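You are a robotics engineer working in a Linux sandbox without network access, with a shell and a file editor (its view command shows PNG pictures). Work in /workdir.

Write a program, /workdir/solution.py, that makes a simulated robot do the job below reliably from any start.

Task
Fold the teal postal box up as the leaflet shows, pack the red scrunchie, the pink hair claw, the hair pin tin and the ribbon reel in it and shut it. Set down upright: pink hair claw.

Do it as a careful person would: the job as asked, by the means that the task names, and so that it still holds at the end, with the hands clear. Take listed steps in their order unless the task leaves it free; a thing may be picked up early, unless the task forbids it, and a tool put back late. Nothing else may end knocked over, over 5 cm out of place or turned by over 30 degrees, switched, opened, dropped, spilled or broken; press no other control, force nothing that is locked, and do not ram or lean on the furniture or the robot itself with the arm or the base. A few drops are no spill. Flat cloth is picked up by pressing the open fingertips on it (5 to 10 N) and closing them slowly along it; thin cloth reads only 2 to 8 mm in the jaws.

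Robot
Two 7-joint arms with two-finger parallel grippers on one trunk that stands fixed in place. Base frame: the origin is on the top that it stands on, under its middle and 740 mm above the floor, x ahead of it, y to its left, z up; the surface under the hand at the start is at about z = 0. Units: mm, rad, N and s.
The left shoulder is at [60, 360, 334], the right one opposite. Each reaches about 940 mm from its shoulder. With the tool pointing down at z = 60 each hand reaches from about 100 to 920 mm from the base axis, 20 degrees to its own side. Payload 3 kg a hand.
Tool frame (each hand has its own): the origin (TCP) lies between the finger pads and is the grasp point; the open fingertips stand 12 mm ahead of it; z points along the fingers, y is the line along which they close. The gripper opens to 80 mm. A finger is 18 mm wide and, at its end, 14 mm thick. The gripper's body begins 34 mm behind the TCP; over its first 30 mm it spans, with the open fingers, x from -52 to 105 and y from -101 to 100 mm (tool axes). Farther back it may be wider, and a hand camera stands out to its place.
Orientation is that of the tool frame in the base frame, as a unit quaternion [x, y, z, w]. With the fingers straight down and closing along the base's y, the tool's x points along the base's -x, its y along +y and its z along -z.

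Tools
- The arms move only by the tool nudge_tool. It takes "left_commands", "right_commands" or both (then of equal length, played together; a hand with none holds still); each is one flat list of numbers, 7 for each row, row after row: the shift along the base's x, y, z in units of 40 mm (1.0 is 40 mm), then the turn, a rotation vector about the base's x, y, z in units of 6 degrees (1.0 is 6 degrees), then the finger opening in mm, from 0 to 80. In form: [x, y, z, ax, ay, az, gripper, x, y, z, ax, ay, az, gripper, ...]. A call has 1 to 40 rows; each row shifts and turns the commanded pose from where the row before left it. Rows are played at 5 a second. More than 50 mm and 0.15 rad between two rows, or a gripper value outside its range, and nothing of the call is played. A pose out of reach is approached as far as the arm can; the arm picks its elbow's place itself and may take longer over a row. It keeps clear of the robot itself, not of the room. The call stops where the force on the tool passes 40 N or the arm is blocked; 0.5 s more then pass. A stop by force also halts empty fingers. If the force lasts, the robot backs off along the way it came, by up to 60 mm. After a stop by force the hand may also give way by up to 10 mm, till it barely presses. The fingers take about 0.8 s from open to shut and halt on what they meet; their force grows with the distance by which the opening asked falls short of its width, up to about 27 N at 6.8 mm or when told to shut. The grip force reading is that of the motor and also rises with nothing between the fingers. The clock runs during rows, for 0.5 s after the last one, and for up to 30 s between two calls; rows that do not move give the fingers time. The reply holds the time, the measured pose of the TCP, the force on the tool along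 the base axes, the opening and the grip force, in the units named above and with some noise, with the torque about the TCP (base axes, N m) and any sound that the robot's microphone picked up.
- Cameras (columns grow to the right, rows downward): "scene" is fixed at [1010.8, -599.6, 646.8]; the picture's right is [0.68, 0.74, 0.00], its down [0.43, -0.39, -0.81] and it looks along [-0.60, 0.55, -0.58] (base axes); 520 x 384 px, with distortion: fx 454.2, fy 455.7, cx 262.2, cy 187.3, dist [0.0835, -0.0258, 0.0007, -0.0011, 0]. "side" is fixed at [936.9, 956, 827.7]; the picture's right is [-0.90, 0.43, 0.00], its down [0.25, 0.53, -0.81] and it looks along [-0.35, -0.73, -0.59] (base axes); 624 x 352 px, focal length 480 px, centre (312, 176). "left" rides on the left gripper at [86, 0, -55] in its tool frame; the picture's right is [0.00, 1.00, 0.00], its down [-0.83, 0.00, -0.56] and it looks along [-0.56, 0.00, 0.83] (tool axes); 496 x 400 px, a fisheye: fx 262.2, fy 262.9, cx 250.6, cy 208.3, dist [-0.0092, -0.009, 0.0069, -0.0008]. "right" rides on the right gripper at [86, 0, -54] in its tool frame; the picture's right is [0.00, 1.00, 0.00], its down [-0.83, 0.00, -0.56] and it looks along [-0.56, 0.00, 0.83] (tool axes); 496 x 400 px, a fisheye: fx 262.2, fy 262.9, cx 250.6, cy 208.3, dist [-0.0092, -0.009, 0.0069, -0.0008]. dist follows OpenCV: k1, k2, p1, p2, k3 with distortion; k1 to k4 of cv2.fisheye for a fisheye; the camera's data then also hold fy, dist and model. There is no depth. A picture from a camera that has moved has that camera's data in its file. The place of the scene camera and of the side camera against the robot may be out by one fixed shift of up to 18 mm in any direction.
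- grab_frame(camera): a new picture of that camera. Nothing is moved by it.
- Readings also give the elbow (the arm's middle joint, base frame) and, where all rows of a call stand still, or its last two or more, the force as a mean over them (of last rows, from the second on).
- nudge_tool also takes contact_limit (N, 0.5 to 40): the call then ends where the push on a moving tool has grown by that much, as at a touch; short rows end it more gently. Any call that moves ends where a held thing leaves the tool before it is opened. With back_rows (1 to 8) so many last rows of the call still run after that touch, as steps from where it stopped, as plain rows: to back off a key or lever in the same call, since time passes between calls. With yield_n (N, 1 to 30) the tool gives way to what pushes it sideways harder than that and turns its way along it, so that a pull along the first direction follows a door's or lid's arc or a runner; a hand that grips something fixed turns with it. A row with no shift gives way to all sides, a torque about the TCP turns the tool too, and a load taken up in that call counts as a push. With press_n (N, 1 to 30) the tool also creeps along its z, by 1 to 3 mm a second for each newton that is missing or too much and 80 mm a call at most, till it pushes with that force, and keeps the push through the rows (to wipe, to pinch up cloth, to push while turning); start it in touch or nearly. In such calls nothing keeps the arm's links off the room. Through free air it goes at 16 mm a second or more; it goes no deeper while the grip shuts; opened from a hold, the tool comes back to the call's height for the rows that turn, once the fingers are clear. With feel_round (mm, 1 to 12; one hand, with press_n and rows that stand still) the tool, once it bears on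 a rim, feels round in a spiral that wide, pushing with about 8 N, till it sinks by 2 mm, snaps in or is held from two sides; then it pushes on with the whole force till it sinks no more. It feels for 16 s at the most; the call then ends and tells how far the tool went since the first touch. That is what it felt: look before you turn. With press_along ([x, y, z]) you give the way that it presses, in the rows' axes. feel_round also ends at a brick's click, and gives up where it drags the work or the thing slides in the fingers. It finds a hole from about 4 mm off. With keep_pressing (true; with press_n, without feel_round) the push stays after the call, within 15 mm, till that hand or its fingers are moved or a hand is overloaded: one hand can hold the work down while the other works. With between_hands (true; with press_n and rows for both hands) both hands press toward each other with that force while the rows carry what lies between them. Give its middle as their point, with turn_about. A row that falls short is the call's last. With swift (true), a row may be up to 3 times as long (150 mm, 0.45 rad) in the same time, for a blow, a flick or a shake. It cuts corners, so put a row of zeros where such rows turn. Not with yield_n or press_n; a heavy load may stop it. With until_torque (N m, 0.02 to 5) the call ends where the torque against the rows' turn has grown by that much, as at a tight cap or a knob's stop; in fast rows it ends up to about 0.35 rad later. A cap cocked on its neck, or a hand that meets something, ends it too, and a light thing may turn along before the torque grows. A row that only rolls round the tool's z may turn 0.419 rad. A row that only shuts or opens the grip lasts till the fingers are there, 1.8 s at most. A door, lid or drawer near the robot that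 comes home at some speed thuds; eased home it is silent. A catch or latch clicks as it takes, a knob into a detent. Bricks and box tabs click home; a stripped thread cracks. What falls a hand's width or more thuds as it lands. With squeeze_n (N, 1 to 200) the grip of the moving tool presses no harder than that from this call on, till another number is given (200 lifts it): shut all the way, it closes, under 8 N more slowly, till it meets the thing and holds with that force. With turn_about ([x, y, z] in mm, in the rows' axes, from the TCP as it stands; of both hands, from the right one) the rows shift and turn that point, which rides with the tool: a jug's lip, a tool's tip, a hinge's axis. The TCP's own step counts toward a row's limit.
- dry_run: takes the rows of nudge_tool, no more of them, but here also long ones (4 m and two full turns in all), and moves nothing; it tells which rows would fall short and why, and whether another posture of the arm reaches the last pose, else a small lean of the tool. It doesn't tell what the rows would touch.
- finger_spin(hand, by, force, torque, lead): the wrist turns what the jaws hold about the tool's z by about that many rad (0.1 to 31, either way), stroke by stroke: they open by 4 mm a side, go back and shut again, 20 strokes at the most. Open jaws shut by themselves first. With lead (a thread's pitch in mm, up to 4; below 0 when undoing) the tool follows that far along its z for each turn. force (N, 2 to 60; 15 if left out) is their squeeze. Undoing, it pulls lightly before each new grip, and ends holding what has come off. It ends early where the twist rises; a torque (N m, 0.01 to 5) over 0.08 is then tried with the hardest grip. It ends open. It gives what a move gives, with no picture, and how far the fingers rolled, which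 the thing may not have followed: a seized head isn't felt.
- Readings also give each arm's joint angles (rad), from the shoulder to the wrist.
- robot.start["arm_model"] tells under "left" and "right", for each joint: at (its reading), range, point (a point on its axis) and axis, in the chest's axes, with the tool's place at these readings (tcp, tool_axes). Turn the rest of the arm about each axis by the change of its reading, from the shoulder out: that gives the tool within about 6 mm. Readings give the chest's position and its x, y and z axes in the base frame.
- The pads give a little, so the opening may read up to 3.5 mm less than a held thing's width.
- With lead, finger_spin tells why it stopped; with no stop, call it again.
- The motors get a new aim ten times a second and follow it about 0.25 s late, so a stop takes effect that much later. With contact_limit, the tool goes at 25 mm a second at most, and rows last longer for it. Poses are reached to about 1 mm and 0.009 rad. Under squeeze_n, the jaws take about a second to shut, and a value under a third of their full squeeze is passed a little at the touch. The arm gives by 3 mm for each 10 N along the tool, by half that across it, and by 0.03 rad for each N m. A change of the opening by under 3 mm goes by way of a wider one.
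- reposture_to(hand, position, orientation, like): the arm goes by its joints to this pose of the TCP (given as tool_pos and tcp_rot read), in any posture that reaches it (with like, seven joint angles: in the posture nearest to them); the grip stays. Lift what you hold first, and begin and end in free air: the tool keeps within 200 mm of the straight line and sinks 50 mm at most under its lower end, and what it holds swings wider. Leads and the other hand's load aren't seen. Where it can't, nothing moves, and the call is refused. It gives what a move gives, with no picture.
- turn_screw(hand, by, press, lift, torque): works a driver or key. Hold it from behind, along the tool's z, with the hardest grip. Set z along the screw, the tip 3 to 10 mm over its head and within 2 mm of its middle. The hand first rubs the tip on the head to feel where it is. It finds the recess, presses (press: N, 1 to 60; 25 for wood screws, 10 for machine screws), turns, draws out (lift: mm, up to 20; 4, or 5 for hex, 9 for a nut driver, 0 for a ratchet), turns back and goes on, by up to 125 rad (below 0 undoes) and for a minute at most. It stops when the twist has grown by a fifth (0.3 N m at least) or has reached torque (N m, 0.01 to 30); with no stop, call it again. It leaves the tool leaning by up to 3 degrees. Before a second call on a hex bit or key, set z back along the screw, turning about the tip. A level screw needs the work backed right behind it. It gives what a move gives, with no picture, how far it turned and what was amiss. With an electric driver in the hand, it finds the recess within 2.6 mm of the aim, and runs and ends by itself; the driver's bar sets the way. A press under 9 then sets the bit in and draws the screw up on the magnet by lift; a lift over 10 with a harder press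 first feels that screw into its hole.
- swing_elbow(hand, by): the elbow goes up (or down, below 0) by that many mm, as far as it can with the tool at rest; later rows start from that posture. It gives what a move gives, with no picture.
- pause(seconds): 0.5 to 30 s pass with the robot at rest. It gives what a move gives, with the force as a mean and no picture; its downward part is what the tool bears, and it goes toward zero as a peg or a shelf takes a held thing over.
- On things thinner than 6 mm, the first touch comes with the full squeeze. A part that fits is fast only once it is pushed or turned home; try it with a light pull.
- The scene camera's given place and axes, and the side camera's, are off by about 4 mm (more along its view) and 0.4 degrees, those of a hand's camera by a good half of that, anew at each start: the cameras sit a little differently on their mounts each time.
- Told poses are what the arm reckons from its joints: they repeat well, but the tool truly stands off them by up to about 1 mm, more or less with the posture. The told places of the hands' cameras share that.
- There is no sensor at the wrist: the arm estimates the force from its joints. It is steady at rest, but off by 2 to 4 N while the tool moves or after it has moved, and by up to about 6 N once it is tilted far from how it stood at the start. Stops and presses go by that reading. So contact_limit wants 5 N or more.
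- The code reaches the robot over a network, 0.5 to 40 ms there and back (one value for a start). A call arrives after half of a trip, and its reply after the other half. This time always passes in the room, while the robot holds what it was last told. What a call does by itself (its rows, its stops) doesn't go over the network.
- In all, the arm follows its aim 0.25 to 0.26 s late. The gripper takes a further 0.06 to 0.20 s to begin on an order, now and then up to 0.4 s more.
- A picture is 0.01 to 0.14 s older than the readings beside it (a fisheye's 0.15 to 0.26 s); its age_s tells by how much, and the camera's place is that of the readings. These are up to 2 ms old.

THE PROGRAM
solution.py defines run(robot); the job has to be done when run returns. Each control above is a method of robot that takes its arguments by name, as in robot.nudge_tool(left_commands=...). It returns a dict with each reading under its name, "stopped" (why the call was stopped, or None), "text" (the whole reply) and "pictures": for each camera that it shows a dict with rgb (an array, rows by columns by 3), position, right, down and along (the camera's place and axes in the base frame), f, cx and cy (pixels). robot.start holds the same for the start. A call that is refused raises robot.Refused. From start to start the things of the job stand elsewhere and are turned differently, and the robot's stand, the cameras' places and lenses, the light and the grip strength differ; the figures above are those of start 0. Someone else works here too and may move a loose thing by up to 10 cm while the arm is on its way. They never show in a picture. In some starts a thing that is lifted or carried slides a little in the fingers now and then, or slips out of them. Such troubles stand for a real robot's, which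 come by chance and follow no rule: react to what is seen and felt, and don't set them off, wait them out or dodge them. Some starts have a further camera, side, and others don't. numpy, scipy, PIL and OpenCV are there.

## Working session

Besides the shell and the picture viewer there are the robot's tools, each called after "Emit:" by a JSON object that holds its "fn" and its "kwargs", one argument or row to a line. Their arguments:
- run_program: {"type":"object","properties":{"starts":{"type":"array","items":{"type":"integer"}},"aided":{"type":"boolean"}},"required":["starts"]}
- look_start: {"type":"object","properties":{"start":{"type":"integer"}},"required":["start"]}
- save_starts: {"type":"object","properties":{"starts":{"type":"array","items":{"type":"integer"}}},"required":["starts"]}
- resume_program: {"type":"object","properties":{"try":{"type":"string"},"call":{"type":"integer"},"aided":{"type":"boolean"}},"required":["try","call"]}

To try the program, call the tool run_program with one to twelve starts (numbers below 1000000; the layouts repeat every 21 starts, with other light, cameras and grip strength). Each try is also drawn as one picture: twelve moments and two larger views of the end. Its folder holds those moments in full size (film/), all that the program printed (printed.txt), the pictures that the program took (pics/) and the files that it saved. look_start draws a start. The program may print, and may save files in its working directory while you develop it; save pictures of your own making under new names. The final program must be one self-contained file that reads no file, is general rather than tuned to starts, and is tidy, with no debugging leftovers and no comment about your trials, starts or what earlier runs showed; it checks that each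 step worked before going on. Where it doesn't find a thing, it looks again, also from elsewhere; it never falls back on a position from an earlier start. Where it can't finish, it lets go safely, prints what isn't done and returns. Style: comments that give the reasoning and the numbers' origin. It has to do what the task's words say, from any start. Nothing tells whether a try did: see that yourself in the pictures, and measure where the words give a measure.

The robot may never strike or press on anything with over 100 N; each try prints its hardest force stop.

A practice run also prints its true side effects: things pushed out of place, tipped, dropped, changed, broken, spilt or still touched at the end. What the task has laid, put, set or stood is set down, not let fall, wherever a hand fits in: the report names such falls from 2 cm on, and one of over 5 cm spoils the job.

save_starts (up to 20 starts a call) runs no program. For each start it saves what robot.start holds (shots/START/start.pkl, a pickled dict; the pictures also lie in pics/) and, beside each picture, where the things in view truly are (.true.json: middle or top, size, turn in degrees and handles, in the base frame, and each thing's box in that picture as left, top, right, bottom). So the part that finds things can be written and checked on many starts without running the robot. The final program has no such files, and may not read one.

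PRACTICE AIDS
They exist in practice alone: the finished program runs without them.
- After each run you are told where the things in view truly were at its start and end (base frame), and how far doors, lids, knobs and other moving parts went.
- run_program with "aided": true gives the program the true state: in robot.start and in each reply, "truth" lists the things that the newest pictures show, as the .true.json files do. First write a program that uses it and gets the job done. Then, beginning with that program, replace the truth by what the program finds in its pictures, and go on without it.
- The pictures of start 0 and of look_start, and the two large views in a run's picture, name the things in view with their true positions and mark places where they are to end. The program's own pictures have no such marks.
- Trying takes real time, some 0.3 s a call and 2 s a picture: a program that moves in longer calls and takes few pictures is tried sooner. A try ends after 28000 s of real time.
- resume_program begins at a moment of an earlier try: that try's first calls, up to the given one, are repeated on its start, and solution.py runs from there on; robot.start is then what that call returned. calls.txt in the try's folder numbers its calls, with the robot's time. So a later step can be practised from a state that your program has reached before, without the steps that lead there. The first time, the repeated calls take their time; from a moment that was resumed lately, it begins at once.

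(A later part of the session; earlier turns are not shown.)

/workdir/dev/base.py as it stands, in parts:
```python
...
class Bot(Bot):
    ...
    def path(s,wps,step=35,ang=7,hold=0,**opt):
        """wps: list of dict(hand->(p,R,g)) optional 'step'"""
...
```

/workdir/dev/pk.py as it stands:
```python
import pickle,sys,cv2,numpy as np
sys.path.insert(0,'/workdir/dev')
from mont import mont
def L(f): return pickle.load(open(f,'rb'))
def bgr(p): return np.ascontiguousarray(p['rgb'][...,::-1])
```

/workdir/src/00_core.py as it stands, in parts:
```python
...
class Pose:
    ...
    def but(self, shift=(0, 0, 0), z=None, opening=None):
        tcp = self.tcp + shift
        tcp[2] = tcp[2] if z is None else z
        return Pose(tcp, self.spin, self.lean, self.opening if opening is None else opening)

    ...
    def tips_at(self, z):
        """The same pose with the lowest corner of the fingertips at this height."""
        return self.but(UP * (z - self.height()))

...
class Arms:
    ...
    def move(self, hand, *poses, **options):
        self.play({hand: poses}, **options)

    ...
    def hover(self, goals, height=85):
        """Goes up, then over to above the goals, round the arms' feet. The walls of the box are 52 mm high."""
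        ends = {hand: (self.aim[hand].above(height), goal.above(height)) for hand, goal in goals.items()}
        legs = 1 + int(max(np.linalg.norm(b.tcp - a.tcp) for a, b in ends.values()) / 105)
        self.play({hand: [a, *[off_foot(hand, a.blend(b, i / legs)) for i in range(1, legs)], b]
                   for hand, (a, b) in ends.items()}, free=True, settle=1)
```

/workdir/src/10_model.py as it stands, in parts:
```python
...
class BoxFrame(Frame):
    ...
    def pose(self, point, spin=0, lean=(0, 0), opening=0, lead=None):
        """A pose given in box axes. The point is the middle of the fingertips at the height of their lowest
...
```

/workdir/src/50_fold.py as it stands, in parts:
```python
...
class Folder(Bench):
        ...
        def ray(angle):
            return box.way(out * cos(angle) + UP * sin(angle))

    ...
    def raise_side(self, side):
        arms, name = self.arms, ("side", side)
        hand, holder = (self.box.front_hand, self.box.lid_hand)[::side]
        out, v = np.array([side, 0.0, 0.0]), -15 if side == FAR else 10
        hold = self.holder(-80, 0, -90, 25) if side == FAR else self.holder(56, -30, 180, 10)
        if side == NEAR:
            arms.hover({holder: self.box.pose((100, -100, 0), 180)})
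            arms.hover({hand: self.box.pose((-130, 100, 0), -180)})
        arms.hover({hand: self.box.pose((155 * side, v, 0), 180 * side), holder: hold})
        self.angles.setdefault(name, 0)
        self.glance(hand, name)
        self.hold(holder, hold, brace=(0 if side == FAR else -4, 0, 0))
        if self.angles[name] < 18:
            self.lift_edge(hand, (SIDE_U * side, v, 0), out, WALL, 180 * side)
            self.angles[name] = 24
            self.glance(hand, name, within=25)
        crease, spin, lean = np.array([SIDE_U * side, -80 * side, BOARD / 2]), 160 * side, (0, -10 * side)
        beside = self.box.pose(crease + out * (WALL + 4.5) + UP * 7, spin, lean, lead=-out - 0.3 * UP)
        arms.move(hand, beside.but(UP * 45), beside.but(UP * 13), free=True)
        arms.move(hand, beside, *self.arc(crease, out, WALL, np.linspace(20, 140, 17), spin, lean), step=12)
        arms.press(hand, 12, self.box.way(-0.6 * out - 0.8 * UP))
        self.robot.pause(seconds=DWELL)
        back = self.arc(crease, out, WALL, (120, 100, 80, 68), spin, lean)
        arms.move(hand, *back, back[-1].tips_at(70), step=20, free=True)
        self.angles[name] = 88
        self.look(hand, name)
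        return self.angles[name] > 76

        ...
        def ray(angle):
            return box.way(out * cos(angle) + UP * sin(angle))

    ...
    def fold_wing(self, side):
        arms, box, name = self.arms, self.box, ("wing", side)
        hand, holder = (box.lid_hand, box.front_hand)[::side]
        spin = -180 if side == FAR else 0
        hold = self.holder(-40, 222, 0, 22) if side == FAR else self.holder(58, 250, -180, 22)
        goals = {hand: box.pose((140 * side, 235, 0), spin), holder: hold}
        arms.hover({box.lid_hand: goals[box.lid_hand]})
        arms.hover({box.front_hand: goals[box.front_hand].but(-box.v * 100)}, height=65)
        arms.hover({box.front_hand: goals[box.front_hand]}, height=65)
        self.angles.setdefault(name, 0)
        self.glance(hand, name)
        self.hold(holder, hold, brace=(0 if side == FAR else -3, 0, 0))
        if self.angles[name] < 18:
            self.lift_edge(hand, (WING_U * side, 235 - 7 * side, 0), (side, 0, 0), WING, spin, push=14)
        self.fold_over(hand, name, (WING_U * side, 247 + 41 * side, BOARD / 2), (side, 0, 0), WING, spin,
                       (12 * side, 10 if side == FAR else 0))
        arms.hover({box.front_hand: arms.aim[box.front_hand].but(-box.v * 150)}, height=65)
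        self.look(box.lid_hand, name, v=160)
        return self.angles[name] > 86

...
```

```bash
cd /workdir && for n in 677 789 812 845 872 878 911 934; do sed -n ${n}p solution.py; done; grep -n "pole" dev/kin.py | head; sed -n 1,200p dev/kin.py | cut -c1-220
```

```text
        self.arms.hover({hand: eye, other: self.parked(other)}, self.headroom())
                self.arms.hover({box.lid_hand: self.aside(box.lid_hand)})
            arms.hover({other: self.aside(other), hand: grip(start, 20, 60)}, height=285)
        self.arms.move(hand, pose.tips_at(15), pose.tips_at(BOARD + 2.5))
            arms.press(hand, push, -ray(15), *rise, settle=1)
        arms.hover({hand: start}, height=100)
        arms.move(hand, beside.but(UP * 45), beside.but(UP * 13), free=True)
        arms.move(hand, astride, astride.but(opening=26), grip(first, 26), grip(first, 0), step=20)
import numpy as np
from scipy.spatial.transform import Rotation
def _rod(a,t):
    K=np.array([[0,-a[2],a[1]],[a[2],0,-a[0]],[-a[1],a[0],0]]); return np.eye(3)+np.sin(t)*K+(1-np.cos(t))*K@K
class Kin:
    def __init__(s,start,h):
        m=start['arm_model'][h]; c=np.array(start['chest position'])
        s.q0=np.array(m['at']); s.rng=np.array(m['range']); s.P=np.array(m['point'])+c; s.A=np.array(m['axis']); s.A/=np.linalg.norm(s.A,axis=1)[:,None]
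        s.t=np.array(m['tcp'])+c; s.R=Rotation.from_matrix(np.array(m['tool_axes']).T).as_matrix(); s.h=h
    def fk(s,q):
        R=np.eye(3); t=np.zeros(3); P=[];A=[]
        for i in range(7):
            P.append(R@s.P[i]+t); A.append(R@s.A[i]); r=_rod(s.A[i],q[i]-s.q0[i]); t=t+R@(s.P[i]-r@s.P[i]); R=R@r
        return R@s.t+t,R@s.R,np.array(P),np.array(A)
    def ik(s,q,p,R):
        q=q.copy()
        for it in range(25):
            t,Rt,P,A=s.fk(q); e=np.r_[(p-t)/1000,0.3*Rotation.from_matrix(R@Rt.T).as_rotvec()]
            if np.abs(e).max()<2e-4 and it: break
            J=np.vstack([np.cross(A,(t-P)/1000).T,0.3*A.T]); Ji=J.T@np.linalg.inv(J@J.T+1e-4*np.eye(6))
            z=0.02*(s.q0-q)*(it==0)+0.3*(np.clip(q,s.rng[:,0]+0.15,s.rng[:,1]-0.15)-q)
            dq=Ji@e+(np.eye(7)-Ji@J)@z; q=np.clip(q+dq/max(1,np.abs(dq).max()/0.2),s.rng[:,0],s.rng[:,1])
        return q,np.abs(e).max()*1000
def boxpts(c,h,R=np.eye(3),d=12):
    g=[np.linspace(-x,x,max(2,int(2*x/d)+1)) for x in h]; G=np.stack(np.meshgrid(*g),-1).reshape(-1,3)
    G=G[(np.abs(np.abs(G)-h)<1e-6).sum(1)>=2]; return c+G@R.T
CAMR=_rod([0,1,0],np.radians(-34))
HB=[((0,0,-47),(20,101,13),np.eye(3)),((0,0,-83),(24,101,23),np.eye(3)),((0,0,-85),(31,35,23),np.eye(3)),((-41,0,-65),(11,16,21),np.eye(3)),((93,0,-65),(12,12,12),CAMR),((55,0,-80),(32,5,12),np.eye(3)),((0,-70,-115),(8,3
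HP=np.vstack([boxpts(np.array(c),np.array(h,float),R) for c,h,R in HB])
def fingers(g): return [((0,s*(g/2+7),3),(9,7,9),np.eye(3)) for s in(-1,1)]+[((0,s*(g/2+16),-26),(10.5,10,8),np.eye(3)) for s in(-1,1)]
def sdbox(X,c,h,R):
    d=np.abs((X-c)@R)-h; return np.linalg.norm(np.maximum(d,0),axis=-1)+np.minimum(d.max(-1),0)
class Body:
    def __init__(s,kin,q,g):
        t,R,P,A=kin.fk(q); s.t,s.R,s.g=t,R,g
        seg=lambda a,b,r,n:[(*(a+(b-a)*k),r) for k in np.linspace(0,1,n)]
        T=lambda *x:t+R@np.array(x,float)
        S=seg(T(0,0,-145),T(0,0,-245),47,5)+[(*T(-45,45,-128),24),(*T(-58,58,-124),18)]
        fa=P[4]-A[4]*(A[4]@(P[4]-P[3]))
        s6=A[5]*(1 if kin.h=='left' else -1)
        S+=seg(T(0,0,-207),P[5],54,3)+[(*(P[5]-s6*70),58)]+seg(P[5]-s6*70,(P[5]+fa)/2,50,4)+seg((P[5]+fa)/2,fa,62,4)+[(*(P[3]+k*A[3]*50),62) for k in(-1,1)]
        s.nfore=len(S)
        S+=seg(P[2],P[1],68,5)+seg(P[0],P[0]-[0,0,240],75,4)
        s.S=np.array(S); s.H=t+HP@R.T
        s.F=t+np.vstack([boxpts(np.array(c),np.array(h,float),r,9) for c,h,r in fingers(g)])@R.T
        s.X=np.vstack([s.S,np.c_[np.vstack([s.H,s.F]),np.zeros(len(s.H)+len(s.F))]])
        s.M=np.vstack([s.X[:s.nfore],s.X[len(S):]])
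    def sd(s,X):
        L=(X[:,:3]-s.t)@s.R
        d=np.min([sdbox(L,np.array(c),np.array(h),r) for c,h,r in HB+fingers(s.g)],0)
        return (np.minimum(d,(np.linalg.norm(X[:,None,:3]-s.S[:,:3],axis=2)-s.S[:,3]).min(1))-X[:,3]).min()
    def selfd(s):
        X=np.vstack([s.S[:11],s.X[len(s.S):]]); S=s.S[-6:]
        return (np.linalg.norm(X[:,None,:3]-S[:,:3],axis=2)-S[:,3]-X[:,3:]).min()
def leaflet_sd(X,c,yaw):
    R=_rod([0,0,1],np.radians(yaw)); L=(X[:,:3]-[c[0],c[1],0])@R
    n=np.array([0,-0.866,0.5])
    d=np.stack([np.abs(L[:,0])-210,L[:,2]-265,(L-[0,-96.5,0])@n,L[:,1]-96.5],1)
    return (np.hypot(np.maximum(d[:,0],0),np.maximum(d[:,1:].max(1),0))+np.minimum(d.max(1),0)-X[:,3]).min()
```

```bash
cd /workdir && python3 - <<'E'
import sys; sys.path.insert(0,'dev'); from sub import *
sub('50','''        arms.hover({hand: start}, height=100)
''','''        arms.move(hand, start.but(-25 * ray(0)).tips_at(100), settle=1)
''')
sub('50','self.box.pose((155 * side, v, 0), 180 * side)','self.box.pose((130 * side, v, 0), 180 * side)')
sub('50','box.pose((140 * side, 235, 0), spin)','box.pose((125 * side, 235, 0), spin)')
E
sh dev/mk < tmp/body; python3 dev/preview.py 2 16 6 0; ls runs | tail -8; for d in runs/074*; do ls -l --time-style=full-iso $d | awk '{print $7,$9}' | sort | sed -n '2p;$p'; done
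```

```text
2 t=603 work 485 -50 180 carry_leaflet relbow=3@812 lelbow=-1@812; bring_blank relbow=4@789
16 t=605 work 435 -50 180 raise_side arms=-27@872 rj4=1@911; fold_ears rj7=0@934; fold_wing relbow=2@845 arms=-6@878; look lpole=-21@677; carry_leaflet lelbow=-4@812
6 t=600 work 480 -50 180 raise_side arms=0@872
0 t=501 work 517 38 4 roll_front arms=-19@996
073_start5
073_start7
073_start8
073_start9
074_start2
074_start3
075_start3
076_start3
00:00:00.000000000 calls.txt
21:41:49.400615752 film
00:00:00.000000000 calls.txt
21:57:38.564661128 film
```

Emit:
{"fn": "run_program", "kwargs": {
  "starts": [2,0,5],
  "aided": true
}}

```text
start 2: the program crashed; ended at 806 s after 404 calls; force stops 1, the hardest at 40 N; side effects: none; picture: runs/077_start2/film.png
truly, at the start (base frame, mm): teal postal box middle [70.0, -178.0, 2.0], turned 177.0 degrees; red scrunchie middle [102.0, 140.0, 14.0], its own corners [[78.0, 154.0, 14.0], [85.0, 118.0, 13.0], [128.0, 125.0, 13.0], [123.0, 159.0, 14.0]], 71% lying open; teal postal box inside top [70.0, -179.0, 3.0], turned 177.0 degrees; pink hair claw middle [93.0, 221.0, 19.0], turned -83.0 degrees; hair pin tin middle [182.0, 232.0, 14.0], turned -83.0 degrees; ribbon reel middle [192.0, 150.0, 15.0], turned -83.0 degrees; box leaflet middle [470.0, -99.0, 133.0], turned -98.0 degrees
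truly, at the end (base frame, mm): teal postal box middle [487.0, 30.0, 2.0], turned 179.0 degrees; red scrunchie middle [102.0, 140.0, 14.0], its own corners [[78.0, 154.0, 14.0], [85.0, 118.0, 13.0], [128.0, 125.0, 13.0], [123.0, 159.0, 14.0]], 71% lying open; teal postal box inside top [487.0, 28.0, 3.0], turned 179.0 degrees; pink hair claw middle [93.0, 221.0, 19.0], turned -83.0 degrees; hair pin tin middle [522.0, -7.0, 13.0], turned -70.0 degrees; ribbon reel middle [449.0, -5.0, 14.0], turned -175.0 degrees; box leaflet middle [496.0, 437.0, 133.0], turned -1.0 degrees; teal postal box lid flap middle [484.0, -200.0, 190.0], turned to 86.8 degrees (shut 90.0, open 0.0); teal postal box left lid wing middle [570.0, -149.0, 118.0], turned to 95.5 degrees (shut 90.0, open 0.0); teal postal box wall top middle [489.0, 124.0, 51.0], turned to 89.1 degrees (shut 90.0, open 0.0); teal postal box lid middle [485.0, -161.0, 104.0], turned to 16.2 degrees (shut 90.0, open 0.0); teal postal box front wall middle [489.0, 127.0, 26.0], turned to 89.4 degrees (shut 90.0, open 0.0); teal postal box inner wall middle [489.0, 120.0, 27.0], turned to 90.0 degrees (shut 90.0, open 0.0); teal postal box left front ear middle [551.0, 123.0, 26.0], turned to 89.6 degrees (shut 90.0, open 0.0); teal postal box right lid wing middle [400.0, -146.0, 118.0], turned to 97.1 degrees (shut 90.0, open 0.0); teal postal box left side middle [579.0, 29.0, 26.0], turned to 89.7 degrees (shut 90.0, open 0.0)
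truly, parts that move: teal postal box left front ear turns from 90 (shut) to 0 (open) degrees: -0 at the start, -12.6 to 147.1 on the way, 89.6 at the end; teal postal box left side turns from 90 (shut) to 0 (open) degrees: 0 at the start, -0.1 to 140.6 on the way, 89.7 at the end; teal postal box left back ear turns from 90 (shut) to 0 (open) degrees: 0 at the start, -12.6 to 149.7 on the way, 89 at the end; teal postal box back wall turns from 90 (shut) to 0 (open) degrees: -0 at the start, -0.6 to 36.8 on the way, 36.8 at the end; teal postal box front wall turns from 90 (shut) to 0 (open) degrees: -0 at the start, -1.4 to 90.5 on the way, 89.4 at the end; teal postal box wall top turns from 90 (shut) to 0 (open) degrees: -0 at the start, -0.3 to 98.2 on the way, 89.1 at the end; teal postal box inner wall turns from 90 (shut) to 0 (open) degrees: 0 at the start, 0 to 108.7 on the way, 90 at the end; teal postal box right side turns from 90 (shut) to 0 (open) degrees: -0 at the start, -0 to 138.6 on the way, 91.2 at the end
raising the far side: stopped in row 5 (left hand): the arm was blocked (forearm on something outside); the commanded pose is now the measured one
raising the near side: stopped in row 8 (right hand): the force on the tool passed its limit at 40 N (the readings are from after the stop); the commanded pose is now the measured one
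Traceback (most recent call last):
  File "solution.py", line 1475, in run
    job.insist(*s)
    ~~~~~~~~~~^^^^
  File "solution.py", line 730, in insist
    if step(*arguments):
       ~~~~^^^^^^^^^^^^
  File "solution.py", line 1313, in all_packed
    self.pack(name)
    ~~~~~~~~~^^^^^^
  File "solution.py", line 1297, in pack
    self.locate(name, self.arms.aim[hand].spin, 100)
    ~~~~~~~~~~~^^^^^^^^^^^^^^^^^^^^^^^^^^^^^^^^^^^^^
  File "solution.py", line 1467, in _l
    r=_loc(self,name,*a); t=self.robot.T.get(name); g=self.goods[name]
  File "solution.py", line 1230, in locate
    raise Unfinished(f"the {name} was not found")
<run_path>.Unfinished: the hair pin tin was not found

start 0: the program crashed; ended at 808 s after 385 calls; force stops 1, the hardest at 40 N; side effects: none; picture: runs/077_start0/film.png
truly, at the start (base frame, mm): teal postal box middle [460.0, 44.0, 2.0], turned -23.0 degrees; red scrunchie middle [477.0, -258.0, 14.0], its own corners [[499.0, -275.0, 14.0], [497.0, -239.0, 13.0], [453.0, -241.0, 13.0], [454.0, -274.0, 14.0]], 71% lying open; teal postal box inside top [461.0, 46.0, 3.0], turned -23.0 degrees; pink hair claw middle [476.0, -340.0, 19.0], turned 90.0 degrees; hair pin tin middle [386.0, -340.0, 14.0], turned 90.0 degrees; ribbon reel middle [387.0, -258.0, 15.0], turned 90.0 degrees; teal postal box right side middle [567.0, -2.0, 2.0], turned to 0.0 degrees (shut 90.0, open 0.0); teal postal box front wall middle [412.0, -67.0, 2.0], turned to -0.0 degrees (shut 90.0, open 0.0); teal postal box right front ear middle [518.0, -114.0, 2.0], turned to -0.0 degrees (shut 90.0, open 0.0); teal postal box wall top middle [401.0, -93.0, 2.0], turned to -0.0 degrees (shut 90.0, open 0.0); order tray middle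 [431.0, -299.0, 6.0], turned 90.0 degrees; teal postal box inner wall middle [390.0, -118.0, 2.0], turned to 0.0 degrees (shut 90.0, open 0.0); teal postal box left side middle [353.0, 90.0, 2.0], turned to 0.0 degrees (shut 90.0, open 0.0); teal postal box back wall middle [508.0, 156.0, 2.0], turned to -0.0 degrees (shut 90.0, open 0.0); teal postal box right back ear middle [614.0, 109.0, 2.0], turned to 0.0 degrees (shut 90.0, open 0.0); teal postal box left front ear middle [305.0, -22.0, 2.0], turned to -0.0 degrees (shut 90.0, open 0.0)
truly, at the end (base frame, mm): teal postal box middle [527.0, -42.0, 2.0], turned 4.0 degrees; red scrunchie middle [565.0, -78.0, 12.0], its own corners [[585.0, -59.0, 13.0], [548.0, -55.0, 13.0], [543.0, -98.0, 12.0], [577.0, -104.0, 12.0]], 72% lying open; teal postal box inside top [527.0, -41.0, 3.0], turned 4.0 degrees; pink hair claw middle [493.0, -82.0, 18.0], turned 51.0 degrees; hair pin tin middle [558.0, -6.0, 13.0], turned 15.0 degrees; ribbon reel middle [488.0, -12.0, 14.0], turned 128.0 degrees; teal postal box lid flap middle [510.0, 181.0, 195.0], turned to 86.4 degrees (shut 90.0, open 0.0); teal postal box lid middle [513.0, 144.0, 107.0], turned to 16.2 degrees (shut 90.0, open 0.0); teal postal box right lid wing middle [599.0, 137.0, 121.0], turned to 94.4 degrees (shut 90.0, open 0.0); teal postal box left lid wing middle [430.0, 124.0, 121.0], turned to 97.5 degrees (shut 90.0, open 0.0); teal postal box right side middle [619.0, -35.0, 26.0], turned to 88.7 degrees (shut 90.0, open 0.0); teal postal box wall top middle [534.0, -136.0, 51.0], turned to 76.6 degrees (shut 90.0, open 0.0); teal postal box right back ear middle [584.0, 56.0, 27.0], turned to 89.0 degrees (shut 90.0, open 0.0); teal postal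 box right front ear middle [597.0, -131.0, 27.0], turned to 89.6 degrees (shut 90.0, open 0.0); teal postal box inner wall middle [534.0, -132.0, 28.0], turned to 102.3 degrees (shut 90.0, open 0.0); teal postal box back wall middle [518.0, 73.0, 17.0], turned to 38.9 degrees (shut 90.0, open 0.0)
truly, parts that move: teal postal box right side turns from 90 (shut) to 0 (open) degrees: 0 at the start, 0 to 139.8 on the way, 88.7 at the end; teal postal box front wall turns from 90 (shut) to 0 (open) degrees: -0 at the start, -0.1 to 90.6 on the way, 89.6 at the end; teal postal box right front ear turns from 90 (shut) to 0 (open) degrees: -0 at the start, -11 to 147.5 on the way, 89.6 at the end; teal postal box wall top turns from 90 (shut) to 0 (open) degrees: -0 at the start, -0.3 to 82.9 on the way, 76.6 at the end; teal postal box inner wall turns from 90 (shut) to 0 (open) degrees: 0 at the start, 0 to 124.4 on the way, 102.3 at the end; teal postal box left side turns from 90 (shut) to 0 (open) degrees: 0 at the start, 0 to 139.2 on the way, 88.7 at the end; teal postal box back wall turns from 90 (shut) to 0 (open) degrees: -0 at the start, -0.7 to 38.9 on the way, 38.9 at the end; teal postal box right back ear turns from 90 (shut) to 0 (open) degrees: 0 at the start, -10.9 to 149.1 on the way, 89 at the end
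folding the front ears: stopped in row 6 (left hand): the force on the tool passed its limit at 40 N (the readings are from after the stop); the commanded pose is now the measured one
Traceback (most recent call last):
  File "solution.py", line 1475, in run
    job.insist(*s)
    ~~~~~~~~~~^^^^
  File "solution.py", line 730, in insist
    if step(*arguments):
       ~~~~^^^^^^^^^^^^
  File "solution.py", line 1313, in all_packed
    self.pack(name)
    ~~~~~~~~~^^^^^^
  File "solution.py", line 1282, in pack
    self.locate(name, easy_spin(hand, self.goods[name].origin), 150)
    ~~~~~~~~~~~^^^^^^^^^^^^^^^^^^^^^^^^^^^^^^^^^^^^^^^^^^^^^^^^^^^^^
  File "solution.py", line 1467, in _l
    r=_loc(self,name,*a); t=self.robot.T.get(name); g=self.goods[name]
  File "solution.py", line 1230, in locate
    raise Unfinished(f"the {name} was not found")
<run_path>.Unfinished: the hair pin tin was not found

start 5: the program crashed; ended at 628 s after 312 calls; force stops 1, the hardest at 40 N; side effects: none; picture: runs/077_start5/film.png
truly, at the start (base frame, mm): teal postal box middle [462.0, 61.0, 2.0], turned 10.0 degrees; red scrunchie middle [485.0, -225.0, 14.0], its own corners [[508.0, -242.0, 14.0], [505.0, -206.0, 13.0], [461.0, -208.0, 13.0], [462.0, -242.0, 14.0]], 72% lying open; teal postal box inside top [462.0, 62.0, 3.0], turned 10.0 degrees; pink hair claw middle [485.0, -307.0, 19.0], turned 90.0 degrees; hair pin tin middle [395.0, -307.0, 14.0], turned 90.0 degrees; ribbon reel middle [395.0, -225.0, 15.0], turned 90.0 degrees; order tray middle [440.0, -266.0, 6.0], turned 90.0 degrees; teal postal box right side middle [576.0, 82.0, 2.0], turned to 0.0 degrees (shut 90.0, open 0.0); teal postal box right front ear middle [598.0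, -39.0, 2.0], turned to -0.0 degrees (shut 90.0, open 0.0); teal postal box front wall middle [484.0, -59.0, 2.0], turned to -0.0 degrees (shut 90.0, open 0.0); teal postal box wall top middle [489.0, -86.0, 2.0], turned to -0.0 degrees (shut 90.0, open 0.0); teal postal box right back ear middle [554.0, 200.0, 2.0], turned to 0.0 degrees (shut 90.0, open 0.0); teal postal box inner wall middle [494.0, -113.0, 2.0], turned to 0.0 degrees (shut 90.0, open 0.0); teal postal box back wall middle [440.0, 180.0, 2.0], turned to -0.0 degrees (shut 90.0, open 0.0); teal postal box left side middle [348.0, 39.0, 2.0], turned to 0.0 degrees (shut 90.0, open 0.0); teal postal box left front ear middle [370.0, -81.0, 2.0], turned to -0.0 degrees (shut 90.0, open 0.0)
truly, at the end (base frame, mm): teal postal box middle [528.0, -8.0, 2.0], turned 5.0 degrees; red scrunchie middle [485.0, -225.0, 14.0], its own corners [[508.0, -242.0, 14.0], [505.0, -206.0, 13.0], [461.0, -208.0, 13.0], [462.0, -242.0, 14.0]], 72% lying open; teal postal box inside top [528.0, -6.0, 3.0], turned 5.0 degrees; pink hair claw middle [485.0, -307.0, 19.0], turned 90.0 degrees; hair pin tin middle [395.0, -307.0, 14.0], turned 90.0 degrees; ribbon reel middle [395.0, -225.0, 15.0], turned 90.0 degrees; teal postal box lid flap middle [495.0, 338.0, 8.0], turned to 20.0 degrees (shut 90.0, open 0.0); teal postal box right lid wing middle [590.0, 240.0, 21.0], turned to 95.2 degrees (shut 90.0, open 0.0); teal postal box lid middle [506.0, 228.0, 2.0], turned to 0.0 degrees (shut 90.0, open 0.0); teal postal box left lid wing middle [421.0, 224.0, 21.0], turned to 96.3 degrees (shut 90.0, open 0.0); teal postal box wall top middle [537.0, -101.0, 51.0], turned to 89.0 degrees (shut 90.0, open 0.0);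 teal scrunchie middle [365.0, 508.0, 14.0], its own corners [[377.0, 483.0, 15.0], [388.0, 525.0, 13.0], [345.0, 528.0, 13.0], [352.0, 482.0, 14.0]], 71% lying open; teal postal box left side middle [437.0, -17.0, 26.0], turned to 90.6 degrees (shut 90.0, open 0.0); teal postal box right back ear middle [583.0, 93.0, 26.0], turned to 85.6 degrees (shut 90.0, open 0.0); teal postal box right side middle [619.0, 1.0, 26.0], turned to 89.1 degrees (shut 90.0, open 0.0); teal postal box left back ear middle [455.0, 81.0, 26.0], turned to 84.9 degrees (shut 90.0, open 0.0)
truly, parts that move: teal postal box right side turns from 90 (shut) to 0 (open) degrees: 0 at the start, 0 to 140.4 on the way, 89.1 at the end; teal postal box right front ear turns from 90 (shut) to 0 (open) degrees: -0 at the start, -12.3 to 147.5 on the way, 89.6 at the end; teal postal box front wall turns from 90 (shut) to 0 (open) degrees: -0 at the start, -0.1 to 90.5 on the way, 89.4 at the end; teal postal box wall top turns from 90 (shut) to 0 (open) degrees: -0 at the start, -0.4 to 97.8 on the way, 89 at the end; teal postal box right back ear turns from 90 (shut) to 0 (open) degrees: 0 at the start, -12.2 to 148.7 on the way, 85.6 at the end; teal postal box inner wall turns from 90 (shut) to 0 (open) degrees: 0 at the start, 0 to 110 on the way, 90.2 at the end; teal postal box back wall turns from 90 (shut) to 0 (open) degrees: -0 at the start, -0.6 to 0.3 on the way, -0 at the end; teal postal box left side turns from 90 (shut) to 0 (open) degrees: 0 at the start, 0 to 139.1 on the way, 90.6 at the end
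raising the far side: stopped in row 8 (left hand): the arm was blocked (hand on something outside); the commanded pose is now the measured one
raising the far side: the arm can: row 1 (row 1: the arm would meet the robot's body; short by 8.0 mm and 0.017 rad)
folding the far wing: stopped in row 2 (right hand): the force on the tool passed its limit at 40 N (the readings are from after the stop); the commanded pose is now the measured one
folding the flap: the arm can: row 1 (row 1: the arm would meet the robot's body; short by 8.0 mm and 0.0 rad)
folding the flap: the box is not where it was
folding the flap: the box is not where it was
Traceback (most recent call last):
  File "solution.py", line 1475, in run
    job.insist(*s)
    ~~~~~~~~~~^^^^
  File "solution.py", line 736, in insist
    raise Unfinished(f"{what} did not work")
<run_path>.Unfinished: folding the flap did not work
```

```bash
cd /workdir; for d in runs/077*; do ls -ld --time-style=full-iso $d/film; done; sh dev/log - 12
```

```text
drwxr-xr-x 2 agent agent 4096 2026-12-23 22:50:28.636812678 +0000 runs/077_start0/film
drwxr-xr-x 2 agent agent 4096 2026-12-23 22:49:09.080808875 +0000 runs/077_start2/film
drwxr-xr-x 2 agent agent 4096 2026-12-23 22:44:54.360796697 +0000 runs/077_start5/film
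== 077_start0
#323 t714 ribbon reel [ 368.5 -285.8] moved 3 err [-0.5  1.2] z 15.0 tilt 0 
#332 t729 ribbon reel [487.1 -11.8] moved 1 err [-0.9  0.2] z 14.0 tilt 0 
#334 t734 hair pin tin [ 392.2 -337.6] moved 8 err [1.2 1.4] z 14.0 tilt 0 
#337 t737 hair pin tin [ 389.3 -338.5] moved 3 err [-1.7  0.5] z 14.0 tilt 0 
#346 t751 hair pin tin [555.6  -4.4] moved 3 err [-2.4  1.6] z 13.0 tilt 0 
#348 t754 red scrunchie [ 483.1 -257.8] moved 4 err [0.1 1.2] z 14.0 tilt None 
#351 t756 red scrunchie [ 483.2 -257.5] moved 0 err [0.2 1.5] z 14.0 tilt None 
#360 t771 red scrunchie [564.2 -77.5] moved 1 err [-0.8  0.5] z 12.0 tilt None 
#362 t775 pink hair claw [ 481.1 -339.2] moved 5 err [0.1 0.8] z 19.0 tilt 0 3
#365 t778 pink hair claw [ 480.5 -340.2] moved 1 err [-0.5 -0.2] z 19.0 tilt 0 3
#374 t791 pink hair claw [493.5 -81.3] moved 2 err [0.5 0.7] z 18.0 tilt 0 2
#376 t793 look:all_packed 0.64 box 530 -41 4.4 err 2.7 0.8 0.1 back 45/39 
== 077_start2
  TXT 368 right hand would fall short: row 3, 4, 5 (row 3: the arm would meet the other arm; short by 24.0 mm and 0.122 rad; no clear posture reaches the last pose from h
  TXT 369 right hand would fall short: row 3, 4, 5 (row 3: the arm would meet the other arm; short by 19.0 mm and 0.314 rad; another posture of the arm reaches the last p
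  TXT 370 right hand would fall short: row 3, 4, 5 (row 3: the arm would meet the other arm; short by 18.0 mm and 0.436 rad; no clear posture reaches the last pose from h
  TXT 371 right hand would fall short: row 3, 4, 5 (row 3: the arm would meet the other arm; short by 23.0 mm and 0.192 rad; no clear posture reaches the last pose from h
  TXT 372 right hand would fall short: row 3, 4, 5 (row 3: the arm would meet the other arm; short by 18.0 mm and 0.349 rad; no clear posture reaches the last pose from h
  TXT 373 right hand would fall short: row 3, 4, 5 (row 3: the arm would meet the other arm; short by 18.0 mm and 0.401 rad; no clear posture reaches the last pose from h
  TXT 374 right hand would fall short: row 3, 4, 5 (row 3: the arm would meet the other arm; short by 17.0 mm and 0.192 rad; another posture of the arm reaches the last p
  TXT 375 right hand would fall short: row 3, 4, 5 (row 3: the arm would meet the other arm; short by 14.0 mm and 0.122 rad; another posture of the arm reaches the last p
  TXT 376 right hand would fall short: row 4, 5 (row 4: the arm would meet the robot's body; short by 24.0 mm and 0.105 rad; no clear posture reaches the last pose from h
  TXT 377 right hand would fall short: row 3, 4, 5 (row 3: the arm would meet the other arm; short by 6.0 mm and 0.035 rad; another posture of the arm reaches the last po
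#386 t776 hair pin tin [189.5 151.4] moved 1 err [-1.5  1.4] z 14.0 tilt 0 
#389 t778 hair pin tin [188.9 151.9] moved 1 err [-2.1  1.9] z 14.0 tilt 0 
== 077_start5
#277 t577 glance:fold_flap 0.69 box 525 -12 5.4 err -0.2 -4.2 0.2 flap 0/0 
  TXT 286 the left forearm leant on something, up to 5 N
  TXT 291 left hand out of reach, approached as far as the arm can: row 7 (row 7: the arm would meet the robot's body; short by 2.0 mm and 0.0 rad)
  TXT 292 left hand out of reach, approached as far as the arm can: row 1 (row 1: the arm would meet the robot's body; short by 8.0 mm and 0.0 rad)
PRINT folding the flap: the arm can: row 1 (row 1: the arm would meet the robot's body; short by 8.0 mm and 0.0 rad)
#296 t607 look:insist 0.73 box 530 -10 6.6 err 2.3 -2.2 1.6  
#300 t612 glance:fold_flap 0.55 box 527 -26 5.5 err -1.5 -17.5 0.4 flap 0/20 
PRINT folding the flap: the box is not where it was
#304 t617 look:insist 0.76 box 530 -10 6.4 err 2.2 -1.8 1.4  
#308 t622 glance:fold_flap 0.53 box 528 -26 5.4 err -1.1 -17.6 0.4 flap 0/20 
PRINT folding the flap: the box is not where it was
#312 t628 look:insist 0.73 box 530 -9 6.6 err 2.1 -1.6 1.6  
```

```bash
cd /workdir; cut -c1-150 runs/077_start5/log.txt | head -60; echo; cut -c1-150 runs/077_start0/log.txt | head -50
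```

```text
  cal [460.4  59.8   0. ] 10.5 1.00 0.99 0.97 0.99 [-0.4  1.9 -8.1 -0.2 -0.   0.1] [-0.9 -0.8 -3.3 -0.1  0.   0.1]
#13 t24 look:bring_blank 0.94 box 529 71 4.9 err 0.2 -2.8 0.1  
  cal [528.   73.5   0. ] 4.8 1.00 0.99 0.99 1.00 1.00 1.00 [ 0.4  3.1 -6.  -0.2 -0.   0. ] [ 1.4  1.4 -4.7 -0.1 -0.2 -0.1]
#27 t54 glance:raise_side 0.93 box 527 73 4.7 err -2.2 -0.4 -0.1 side 0/0 
  STOP 36 stopped in row 8 (left hand): the arm was blocked (hand on something outside)
PRINT raising the far side: stopped in row 8 (left hand): the arm was blocked (hand on something outside); the commanded pose is now the measured one
#40 t75 look:insist 1.00 box 524 73 4.1 err -0.0 0.2 0.3  
#42 t79 glance:raise_side 0.80 box 519 70 3.8 err -5.6 -1.6 -0.0 side 0/7 
  TXT 51 right hand out of reach, approached as far as the arm can: row 10 (row 10: the arm would meet the robot's body; short by 4.0 mm and 0.0 rad)
  TXT 57 right hand out of reach, approached as far as the arm can: row 8 (row 8: the arm would meet the robot's body; short by 3.0 mm and 0.0 rad)
  TXT 58 right hand out of reach, approached as far as the arm can: row 1 (row 1: the arm would meet the robot's body; short by 8.0 mm and 0.017 rad)
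PRINT raising the far side: the arm can: row 1 (row 1: the arm would meet the robot's body; short by 8.0 mm and 0.017 rad)
#62 t111 look:insist 0.93 box 492 74 1.2 err -0.8 0.4 0.0  
#64 t114 glance:raise_side 0.92 box 490 72 1.2 err -3.1 -1.3 0.0 side 27/26 
#74 t142 look:raise_side 0.98 box 492 74 1.0 err -0.7 0.3 0.1 side 87/83 
#78 t150 glance:raise_side 0.94 box 493 74 0.9 err 0.2 0.5 -0.1 side 0/0 
#95 t176 glance:raise_side 0.97 box 496 75 0.0 err 0.7 0.2 0.0 side 33/29 
#102 t199 look:raise_side 0.98 box 494 73 -0.2 err -0.2 -1.9 0.1 side 86/83 
#105 t205 glance:fold_ears 0.93 box 492 76 -0.0 err -2.0 1.0 0.1  
#118 t244 look:fold_ears 0.99 box 491 75 -0.9 err -0.9 0.4 0.2 ear 81/79 ear 84/79 
#121 t250 glance:fold_ears 0.90 box 492 71 -1.1 err -0.1 -3.4 0.1  
#138 t319 look:fold_ears 0.97 box 492 72 -0.5 err -0.1 -0.7 0.2 ear 92/86 ear 88/86 
#141 t325 glance:roll_front 0.91 box 491 74 -0.5 err -1.4 0.8 0.1  
#158 t350 glance:roll_front 0.95 box 492 74 0.1 err -1.0 0.9 0.1 inner 9/14 
  TXT 184 heard: click, click
#197 t416 look:tow 0.88 box 530 -11 3.4 err -1.6 -3.0 -0.2  
#201 t428 glance:fold_wing 0.79 box 532 -6 3.5 err 1.5 1.9 -0.1 wing 0/0 
#218 t453 glance:fold_over 0.84 box 534 -7 3.5 err 0.5 0.7 -0.2 wing 29/26 
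#227 t481 look:fold_wing 0.69 box 532 -14 3.3 err -1.5 -5.7 -0.4 wing 101/96 
#231 t490 glance:fold_wing 0.80 box 532 -8 4.0 err -1.5 -0.3 0.3 wing 0/2 
#248 t514 glance:fold_over 0.77 box 531 -7 4.2 err -1.2 -0.9 0.1 wing 31/28 
  STOP 252 stopped in row 2 (right hand): the force on the tool passed its limit at 40 N 
PRINT folding the far wing: stopped in row 2 (right hand): the force on the tool passed its limit at 40 N (the readings are from after the stop); the 
#256 t529 look:insist 0.67 box 527 -11 4.6 err 2.9 -2.1 -0.2  
#260 t535 glance:fold_wing 0.78 box 523 -10 5.0 err -1.1 -1.0 0.2 wing 45/42 
#264 t540 glance:fold_over 0.78 box 523 -9 4.9 err -1.5 -1.0 0.2 wing 45/42 
#273 t567 look:fold_wing 0.68 box 524 -12 5.7 err -2.0 -4.1 0.5 wing 96/95 
#277 t577 glance:fold_flap 0.69 box 525 -12 5.4 err -0.2 -4.2 0.2 flap 0/0 
  TXT 286 the left forearm leant on something, up to 5 N
  TXT 291 left hand out of reach, approached as far as the arm can: row 7 (row 7: the arm would meet the robot's body; short by 2.0 mm and 0.0 rad)
  TXT 292 left hand out of reach, approached as far as the arm can: row 1 (row 1: the arm would meet the robot's body; short by 8.0 mm and 0.0 rad)
PRINT folding the flap: the arm can: row 1 (row 1: the arm would meet the robot's body; short by 8.0 mm and 0.0 rad)
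#296 t607 look:insist 0.73 box 530 -10 6.6 err 2.3 -2.2 1.6  
#300 t612 glance:fold_flap 0.55 box 527 -26 5.5 err -1.5 -17.5 0.4 flap 0/20 
PRINT folding the flap: the box is not where it was
#304 t617 look:insist 0.76 box 530 -10 6.4 err 2.2 -1.8 1.4  
#308 t622 glance:fold_flap 0.53 box 528 -26 5.4 err -1.1 -17.6 0.4 flap 0/20 
PRINT folding the flap: the box is not where it was
#312 t628 look:insist 0.73 box 530 -9 6.6 err 2.1 -1.6 1.6  

  cal [460.8  44.7   0. ] 337.0 0.99 0.98 0.98 0.74 [-1.3 -0.2  2.2  0.  -0.1 -0.1] [ 0.5  1.3 -0.8 -0.2 -0.1 -0.3]
#13 t24 look:bring_blank 0.90 box 502 33 -3.8 err 4.0 1.9 0.6  
#20 t36 look:bring_blank 0.97 box 512 37 1.5 err 4.2 2.0 0.6  
#27 t47 look:bring_blank 0.94 box 515 37 3.1 err 4.8 2.9 0.5  
  cal [510.5  34.9   0. ] 362.7 1.00 1.00 0.99 1.00 1.00 1.00 [-1.2  0.2  3.7 -0.1  0.   0.1] [ 3.3  1.5  1.3 -0.1 -0.  -0.1]
#41 t77 glance:raise_side 0.95 box 509 34 2.7 err -1.8 0.4 0.1 side 0/0 
  TXT 55 right hand out of reach, approached as far as the arm can: row 10 (row 10: the arm would meet the robot's body; short by 4.0 mm and 0.0 rad)
#59 t104 glance:raise_side 0.93 box 508 32 2.4 err -1.2 -0.0 0.3 side 35/32 
#66 t128 look:raise_side 0.98 box 510 33 2.3 err 0.8 0.7 0.1 side 87/83 
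#70 t136 glance:raise_side 0.95 box 510 32 2.3 err 1.0 -0.3 0.0 side 1/0 
#87 t161 glance:raise_side 0.93 box 512 36 1.6 err 0.1 2.2 0.4 side 31/29 
#94 t184 look:raise_side 0.99 box 511 34 1.5 err 0.5 -0.0 0.5 side 86/83 
#97 t191 glance:fold_ears 0.93 box 510 36 1.3 err -0.6 1.9 0.1  
  STOP 106 stopped in row 6 (left hand): the force on the tool passed its limit at 40 N 
PRINT folding the front ears: stopped in row 6 (left hand): the force on the tool passed its limit at 40 N (the readings are from after the stop); the
#110 t224 look:insist 0.95 box 515 36 2.5 err 1.5 1.5 0.3  
#113 t231 glance:fold_ears 0.91 box 513 36 2.4 err -0.7 1.4 0.3  
#122 t257 look:fold_ears 0.97 box 513 36 2.1 err 0.7 1.6 0.2 ear 83/79 ear 84/79 
#125 t263 glance:fold_ears 0.88 box 514 33 2.0 err 0.8 -1.5 0.1  
#142 t332 look:fold_ears 0.97 box 513 34 2.7 err 0.1 0.8 0.3 ear 88/85 ear 84/86 
#145 t338 glance:roll_front 0.92 box 511 34 2.5 err -1.7 1.5 0.1  
#162 t363 glance:roll_front 0.96 box 514 34 3.0 err 0.0 1.4 0.3 inner 12/19 
  TXT 186 heard: click, click
#195 t426 look:tow 0.79 box 525 -44 3.3 err -0.0 -1.4 0.0  
#199 t438 glance:fold_wing 0.74 box 528 -39 3.4 err 3.7 3.7 0.1 wing 0/0 
#211 t456 glance:fold_over 0.76 box 532 -40 3.5 err 3.5 2.3 0.2 wing 15/14 
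#220 t484 look:fold_wing 0.77 box 529 -45 4.1 err 1.2 -2.3 0.5 wing 102/98 
#224 t492 glance:fold_wing 0.87 box 527 -42 4.2 err -0.0 0.3 0.7 wing 0/2 
#241 t517 glance:fold_over 0.86 box 526 -40 4.3 err -0.1 -0.2 0.2 wing 28/25 
#250 t545 look:fold_wing 0.70 box 526 -42 4.6 err -0.9 -2.8 0.5 wing 97/94 
#254 t555 glance:fold_flap 0.82 box 527 -42 4.4 err 0.9 -2.3 0.3 flap 0/0 
#276 t588 glance:fold_over 0.84 box 529 -44 4.2 err 2.0 -4.9 0.3 flap 34/35 
#285 t615 look:fold_flap 0.85 box 530 -43 4.4 err 2.8 -2.8 0.2 flap 102/102 
#299 t678 look:raise_back 0.45 box 530 -43 4.4 err 3.2 -0.4 0.3 back 40/39 BAD
#301 t682 look:raise_back 0.80 box 527 -44 4.1 err -0.4 -1.8 0.1 back 39/38 
#303 t687 look:all_packed 0.69 box 526 -44 4.8 err -1.1 -1.3 0.6 back 47/39 
#306 t692 ribbon reel [ 384.8 -256.9] moved 5 err [-2.2  1.1] z 15.0 tilt 0 
#309 t693 ribbon reel [ 385.3 -256.9] moved 1 err [-1.7  1.1] z 15.0 tilt 0 
#320 t711 ribbon reel [ 369.7 -288.2] moved 301 err [ 0.7 -1.2] z 15.0 tilt 0 
#323 t714 ribbon reel [ 368.5 -285.8] moved 3 err [-0.5  1.2] z 15.0 tilt 0 
#332 t729 ribbon reel [487.1 -11.8] moved 1 err [-0.9  0.2] z 14.0 tilt 0 
#334 t734 hair pin tin [ 392.2 -337.6] moved 8 err [1.2 1.4] z 14.0 tilt 0 
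#337 t737 hair pin tin [ 389.3 -338.5] moved 3 err [-1.7  0.5] z 14.0 tilt 0 
#346 t751 hair pin tin [555.6  -4.4] moved 3 err [-2.4  1.6] z 13.0 tilt 0 
#348 t754 red scrunchie [ 483.1 -257.8] moved 4 err [0.1 1.2] z 14.0 tilt None 
#351 t756 red scrunchie [ 483.2 -257.5] moved 0 err [0.2 1.5] z 14.0 tilt None 
#360 t771 red scrunchie [564.2 -77.5] moved 1 err [-0.8  0.5] z 12.0 tilt None 
#362 t775 pink hair claw [ 481.1 -339.2] moved 5 err [0.1 0.8] z 19.0 tilt 0 3
#365 t778 pink hair claw [ 480.5 -340.2] moved 1 err [-0.5 -0.2] z 19.0 tilt 0 3
#374 t791 pink hair claw [493.5 -81.3] moved 2 err [0.5 0.7] z 18.0 tilt 0 2
```

```bash
cd /workdir; grep -v "would fall short" runs/077_start2/log.txt | cut -c1-150 | head -70
```

```text
  cal [  64.5 -181.     0. ] 176.6 0.99 1.00 1.00 0.97 [ 1.  -0.9 -3.6 -0.   0.   0.1] [-1.2 -2.6  0.3  0.3  0.1  0.1]
  cal [449.  -68.4   0. ] 183.9 0.99 0.97 0.96 0.97 [ 0.  -0.8 -1.9 -0.1  0.   0. ] [ 0.6 -1.9 -2.   0.2 -0.1  0.1]
#36 t85 look:bring_blank 1.00 box 483 -49 -178.6 err 0.2 0.5 -0.1  
  cal [481.6 -49.3   0. ] 181.7 1.00 1.00 1.00 0.68 1.00 1.00 [-1.4  0.9 -0.1 -0.1  0.1 -0. ] [ 0.4 -2.8  0.6  0.  -0.1  0. ]
#50 t115 glance:raise_side 0.88 box 480 -47 -178.4 err -2.0 -1.5 0.1 side 0/0 
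#67 t141 glance:raise_side 0.90 box 480 -45 -177.4 err -0.0 -2.0 0.5 side 40/35 
  STOP 68 stopped in row 5 (left hand): the arm was blocked (forearm on something outside)
  TXT 68 the left forearm leant on something, up to 52 N
PRINT raising the far side: stopped in row 5 (left hand): the arm was blocked (forearm on something outside); the commanded pose is now the measured o
#72 t151 look:insist 0.98 box 480 -47 -177.9 err -0.2 -0.2 0.2  
#74 t155 glance:raise_side 0.91 box 478 -46 -177.7 err -2.3 -1.4 0.3 side 37/35 
#84 t183 look:raise_side 0.98 box 479 -47 -177.6 err -0.7 -0.0 0.2 side 87/84 
#88 t192 glance:raise_side 0.92 box 479 -49 -177.5 err -0.1 1.6 0.3 side 1/-0 
  STOP 93 stopped in row 8 (right hand): the force on the tool passed its limit at 40 N 
PRINT raising the near side: stopped in row 8 (right hand): the force on the tool passed its limit at 40 N (the readings are from after the stop); the
#97 t208 look:insist 1.00 box 479 -48 -177.6 err -0.4 0.5 0.3  
#101 t215 glance:raise_side 0.93 box 479 -50 -177.5 err -0.4 3.0 0.4 side 1/0 
#118 t241 glance:raise_side 0.90 box 481 -50 -176.7 err -0.5 2.1 0.2 side 34/30 
#125 t264 look:raise_side 0.99 box 479 -49 -176.6 err -1.5 0.0 -0.1 side 85/82 
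#128 t271 glance:fold_ears 0.92 box 480 -51 -176.8 err -0.2 2.1 -0.1  
#141 t310 look:fold_ears 0.98 box 480 -50 -176.2 err 0.5 1.3 -0.1 ear 81/79 ear 84/79 
#144 t317 glance:fold_ears 0.87 box 478 -47 -176.0 err -1.8 -1.8 0.2  
#161 t386 look:fold_ears 0.97 box 477 -51 -177.9 err -1.1 1.6 0.1 ear 88/85 ear 84/88 
#164 t392 glance:roll_front 0.84 box 477 -50 -177.9 err -0.5 0.8 0.1  
#181 t418 glance:roll_front 0.91 box 480 -50 -178.6 err 1.1 0.4 -0.0 inner 8/9 
  TXT 205 heard: click, click
#218 t483 look:tow 0.85 box 482 31 -179.8 err -1.9 -1.1 0.2  
#222 t496 glance:fold_wing 0.86 box 485 28 -179.6 err 0.9 1.4 0.4 wing 0/0 
#239 t521 glance:fold_over 0.89 box 488 28 -179.7 err 1.8 1.2 -0.0 wing 30/27 
#248 t550 look:fold_wing 0.77 box 483 31 -179.9 err -2.3 -1.9 0.1 wing 101/97 
#252 t558 glance:fold_wing 0.78 box 482 27 179.9 err -3.7 2.0 0.0 wing 0/1 
#269 t583 glance:fold_over 0.77 box 481 25 179.6 err -2.9 1.5 -0.1 wing 30/29 
#278 t611 look:fold_wing 0.68 box 481 29 178.9 err -3.8 -2.9 -0.4 wing 94/96 
#282 t622 glance:fold_flap 0.81 box 483 29 179.4 err -2.2 -3.0 0.2 flap 0/0 
#294 t639 glance:fold_over 0.82 box 485 29 179.2 err -1.7 -2.5 0.1 flap 19/18 
  TXT 298 right hand out of reach, approached as far as the arm can: row 11 (row 11: the arm would meet the other arm; short by 5.0 mm and 0.0 rad)
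  TXT 299 right hand out of reach, approached as far as the arm can: row 1 (row 1: the arm would meet the other arm; short by 6.0 mm and 0.0 rad)
  TXT 300 right hand out of reach, approached as far as the arm can: row 1 (row 1: the arm would meet the other arm; short by 6.0 mm and 0.0 rad)
#305 t668 look:fold_flap 0.83 box 487 30 179.1 err -0.2 -3.3 0.2 flap 93/94 
#319 t731 look:raise_back 0.41 box 487 30 179.1 err -0.7 0.3 -0.1 back 40/37 BAD
#321 t735 look:raise_back 0.81 box 485 31 179.7 err -2.8 -0.8 0.4 back 39/36 
#323 t737 look:all_packed 0.81 box 485 31 179.5 err -2.6 -1.0 0.2 back 39/36 
#326 t741 ribbon reel [190.9 150.9] moved 2 err [-1.1  0.9] z 15.0 tilt 0 
#329 t742 ribbon reel [190.8 151.2] moved 0 err [-1.2  1.2] z 15.0 tilt 0 
#338 t756 ribbon reel [448.3  -4.8] moved 1 err [-0.7  0.2] z 14.0 tilt 0 
#340 t760 hair pin tin [179.2 233.2] moved 1 err [-2.8  1.2] z 14.0 tilt 0 
#360 t763 hair pin tin [178.5 233.9] moved 1 err [-3.5  1.9] z 14.0 tilt 0 
#386 t776 hair pin tin [189.5 151.4] moved 1 err [-1.5  1.4] z 14.0 tilt 0 
#389 t778 hair pin tin [188.9 151.9] moved 1 err [-2.1  1.9] z 14.0 tilt 0 
```

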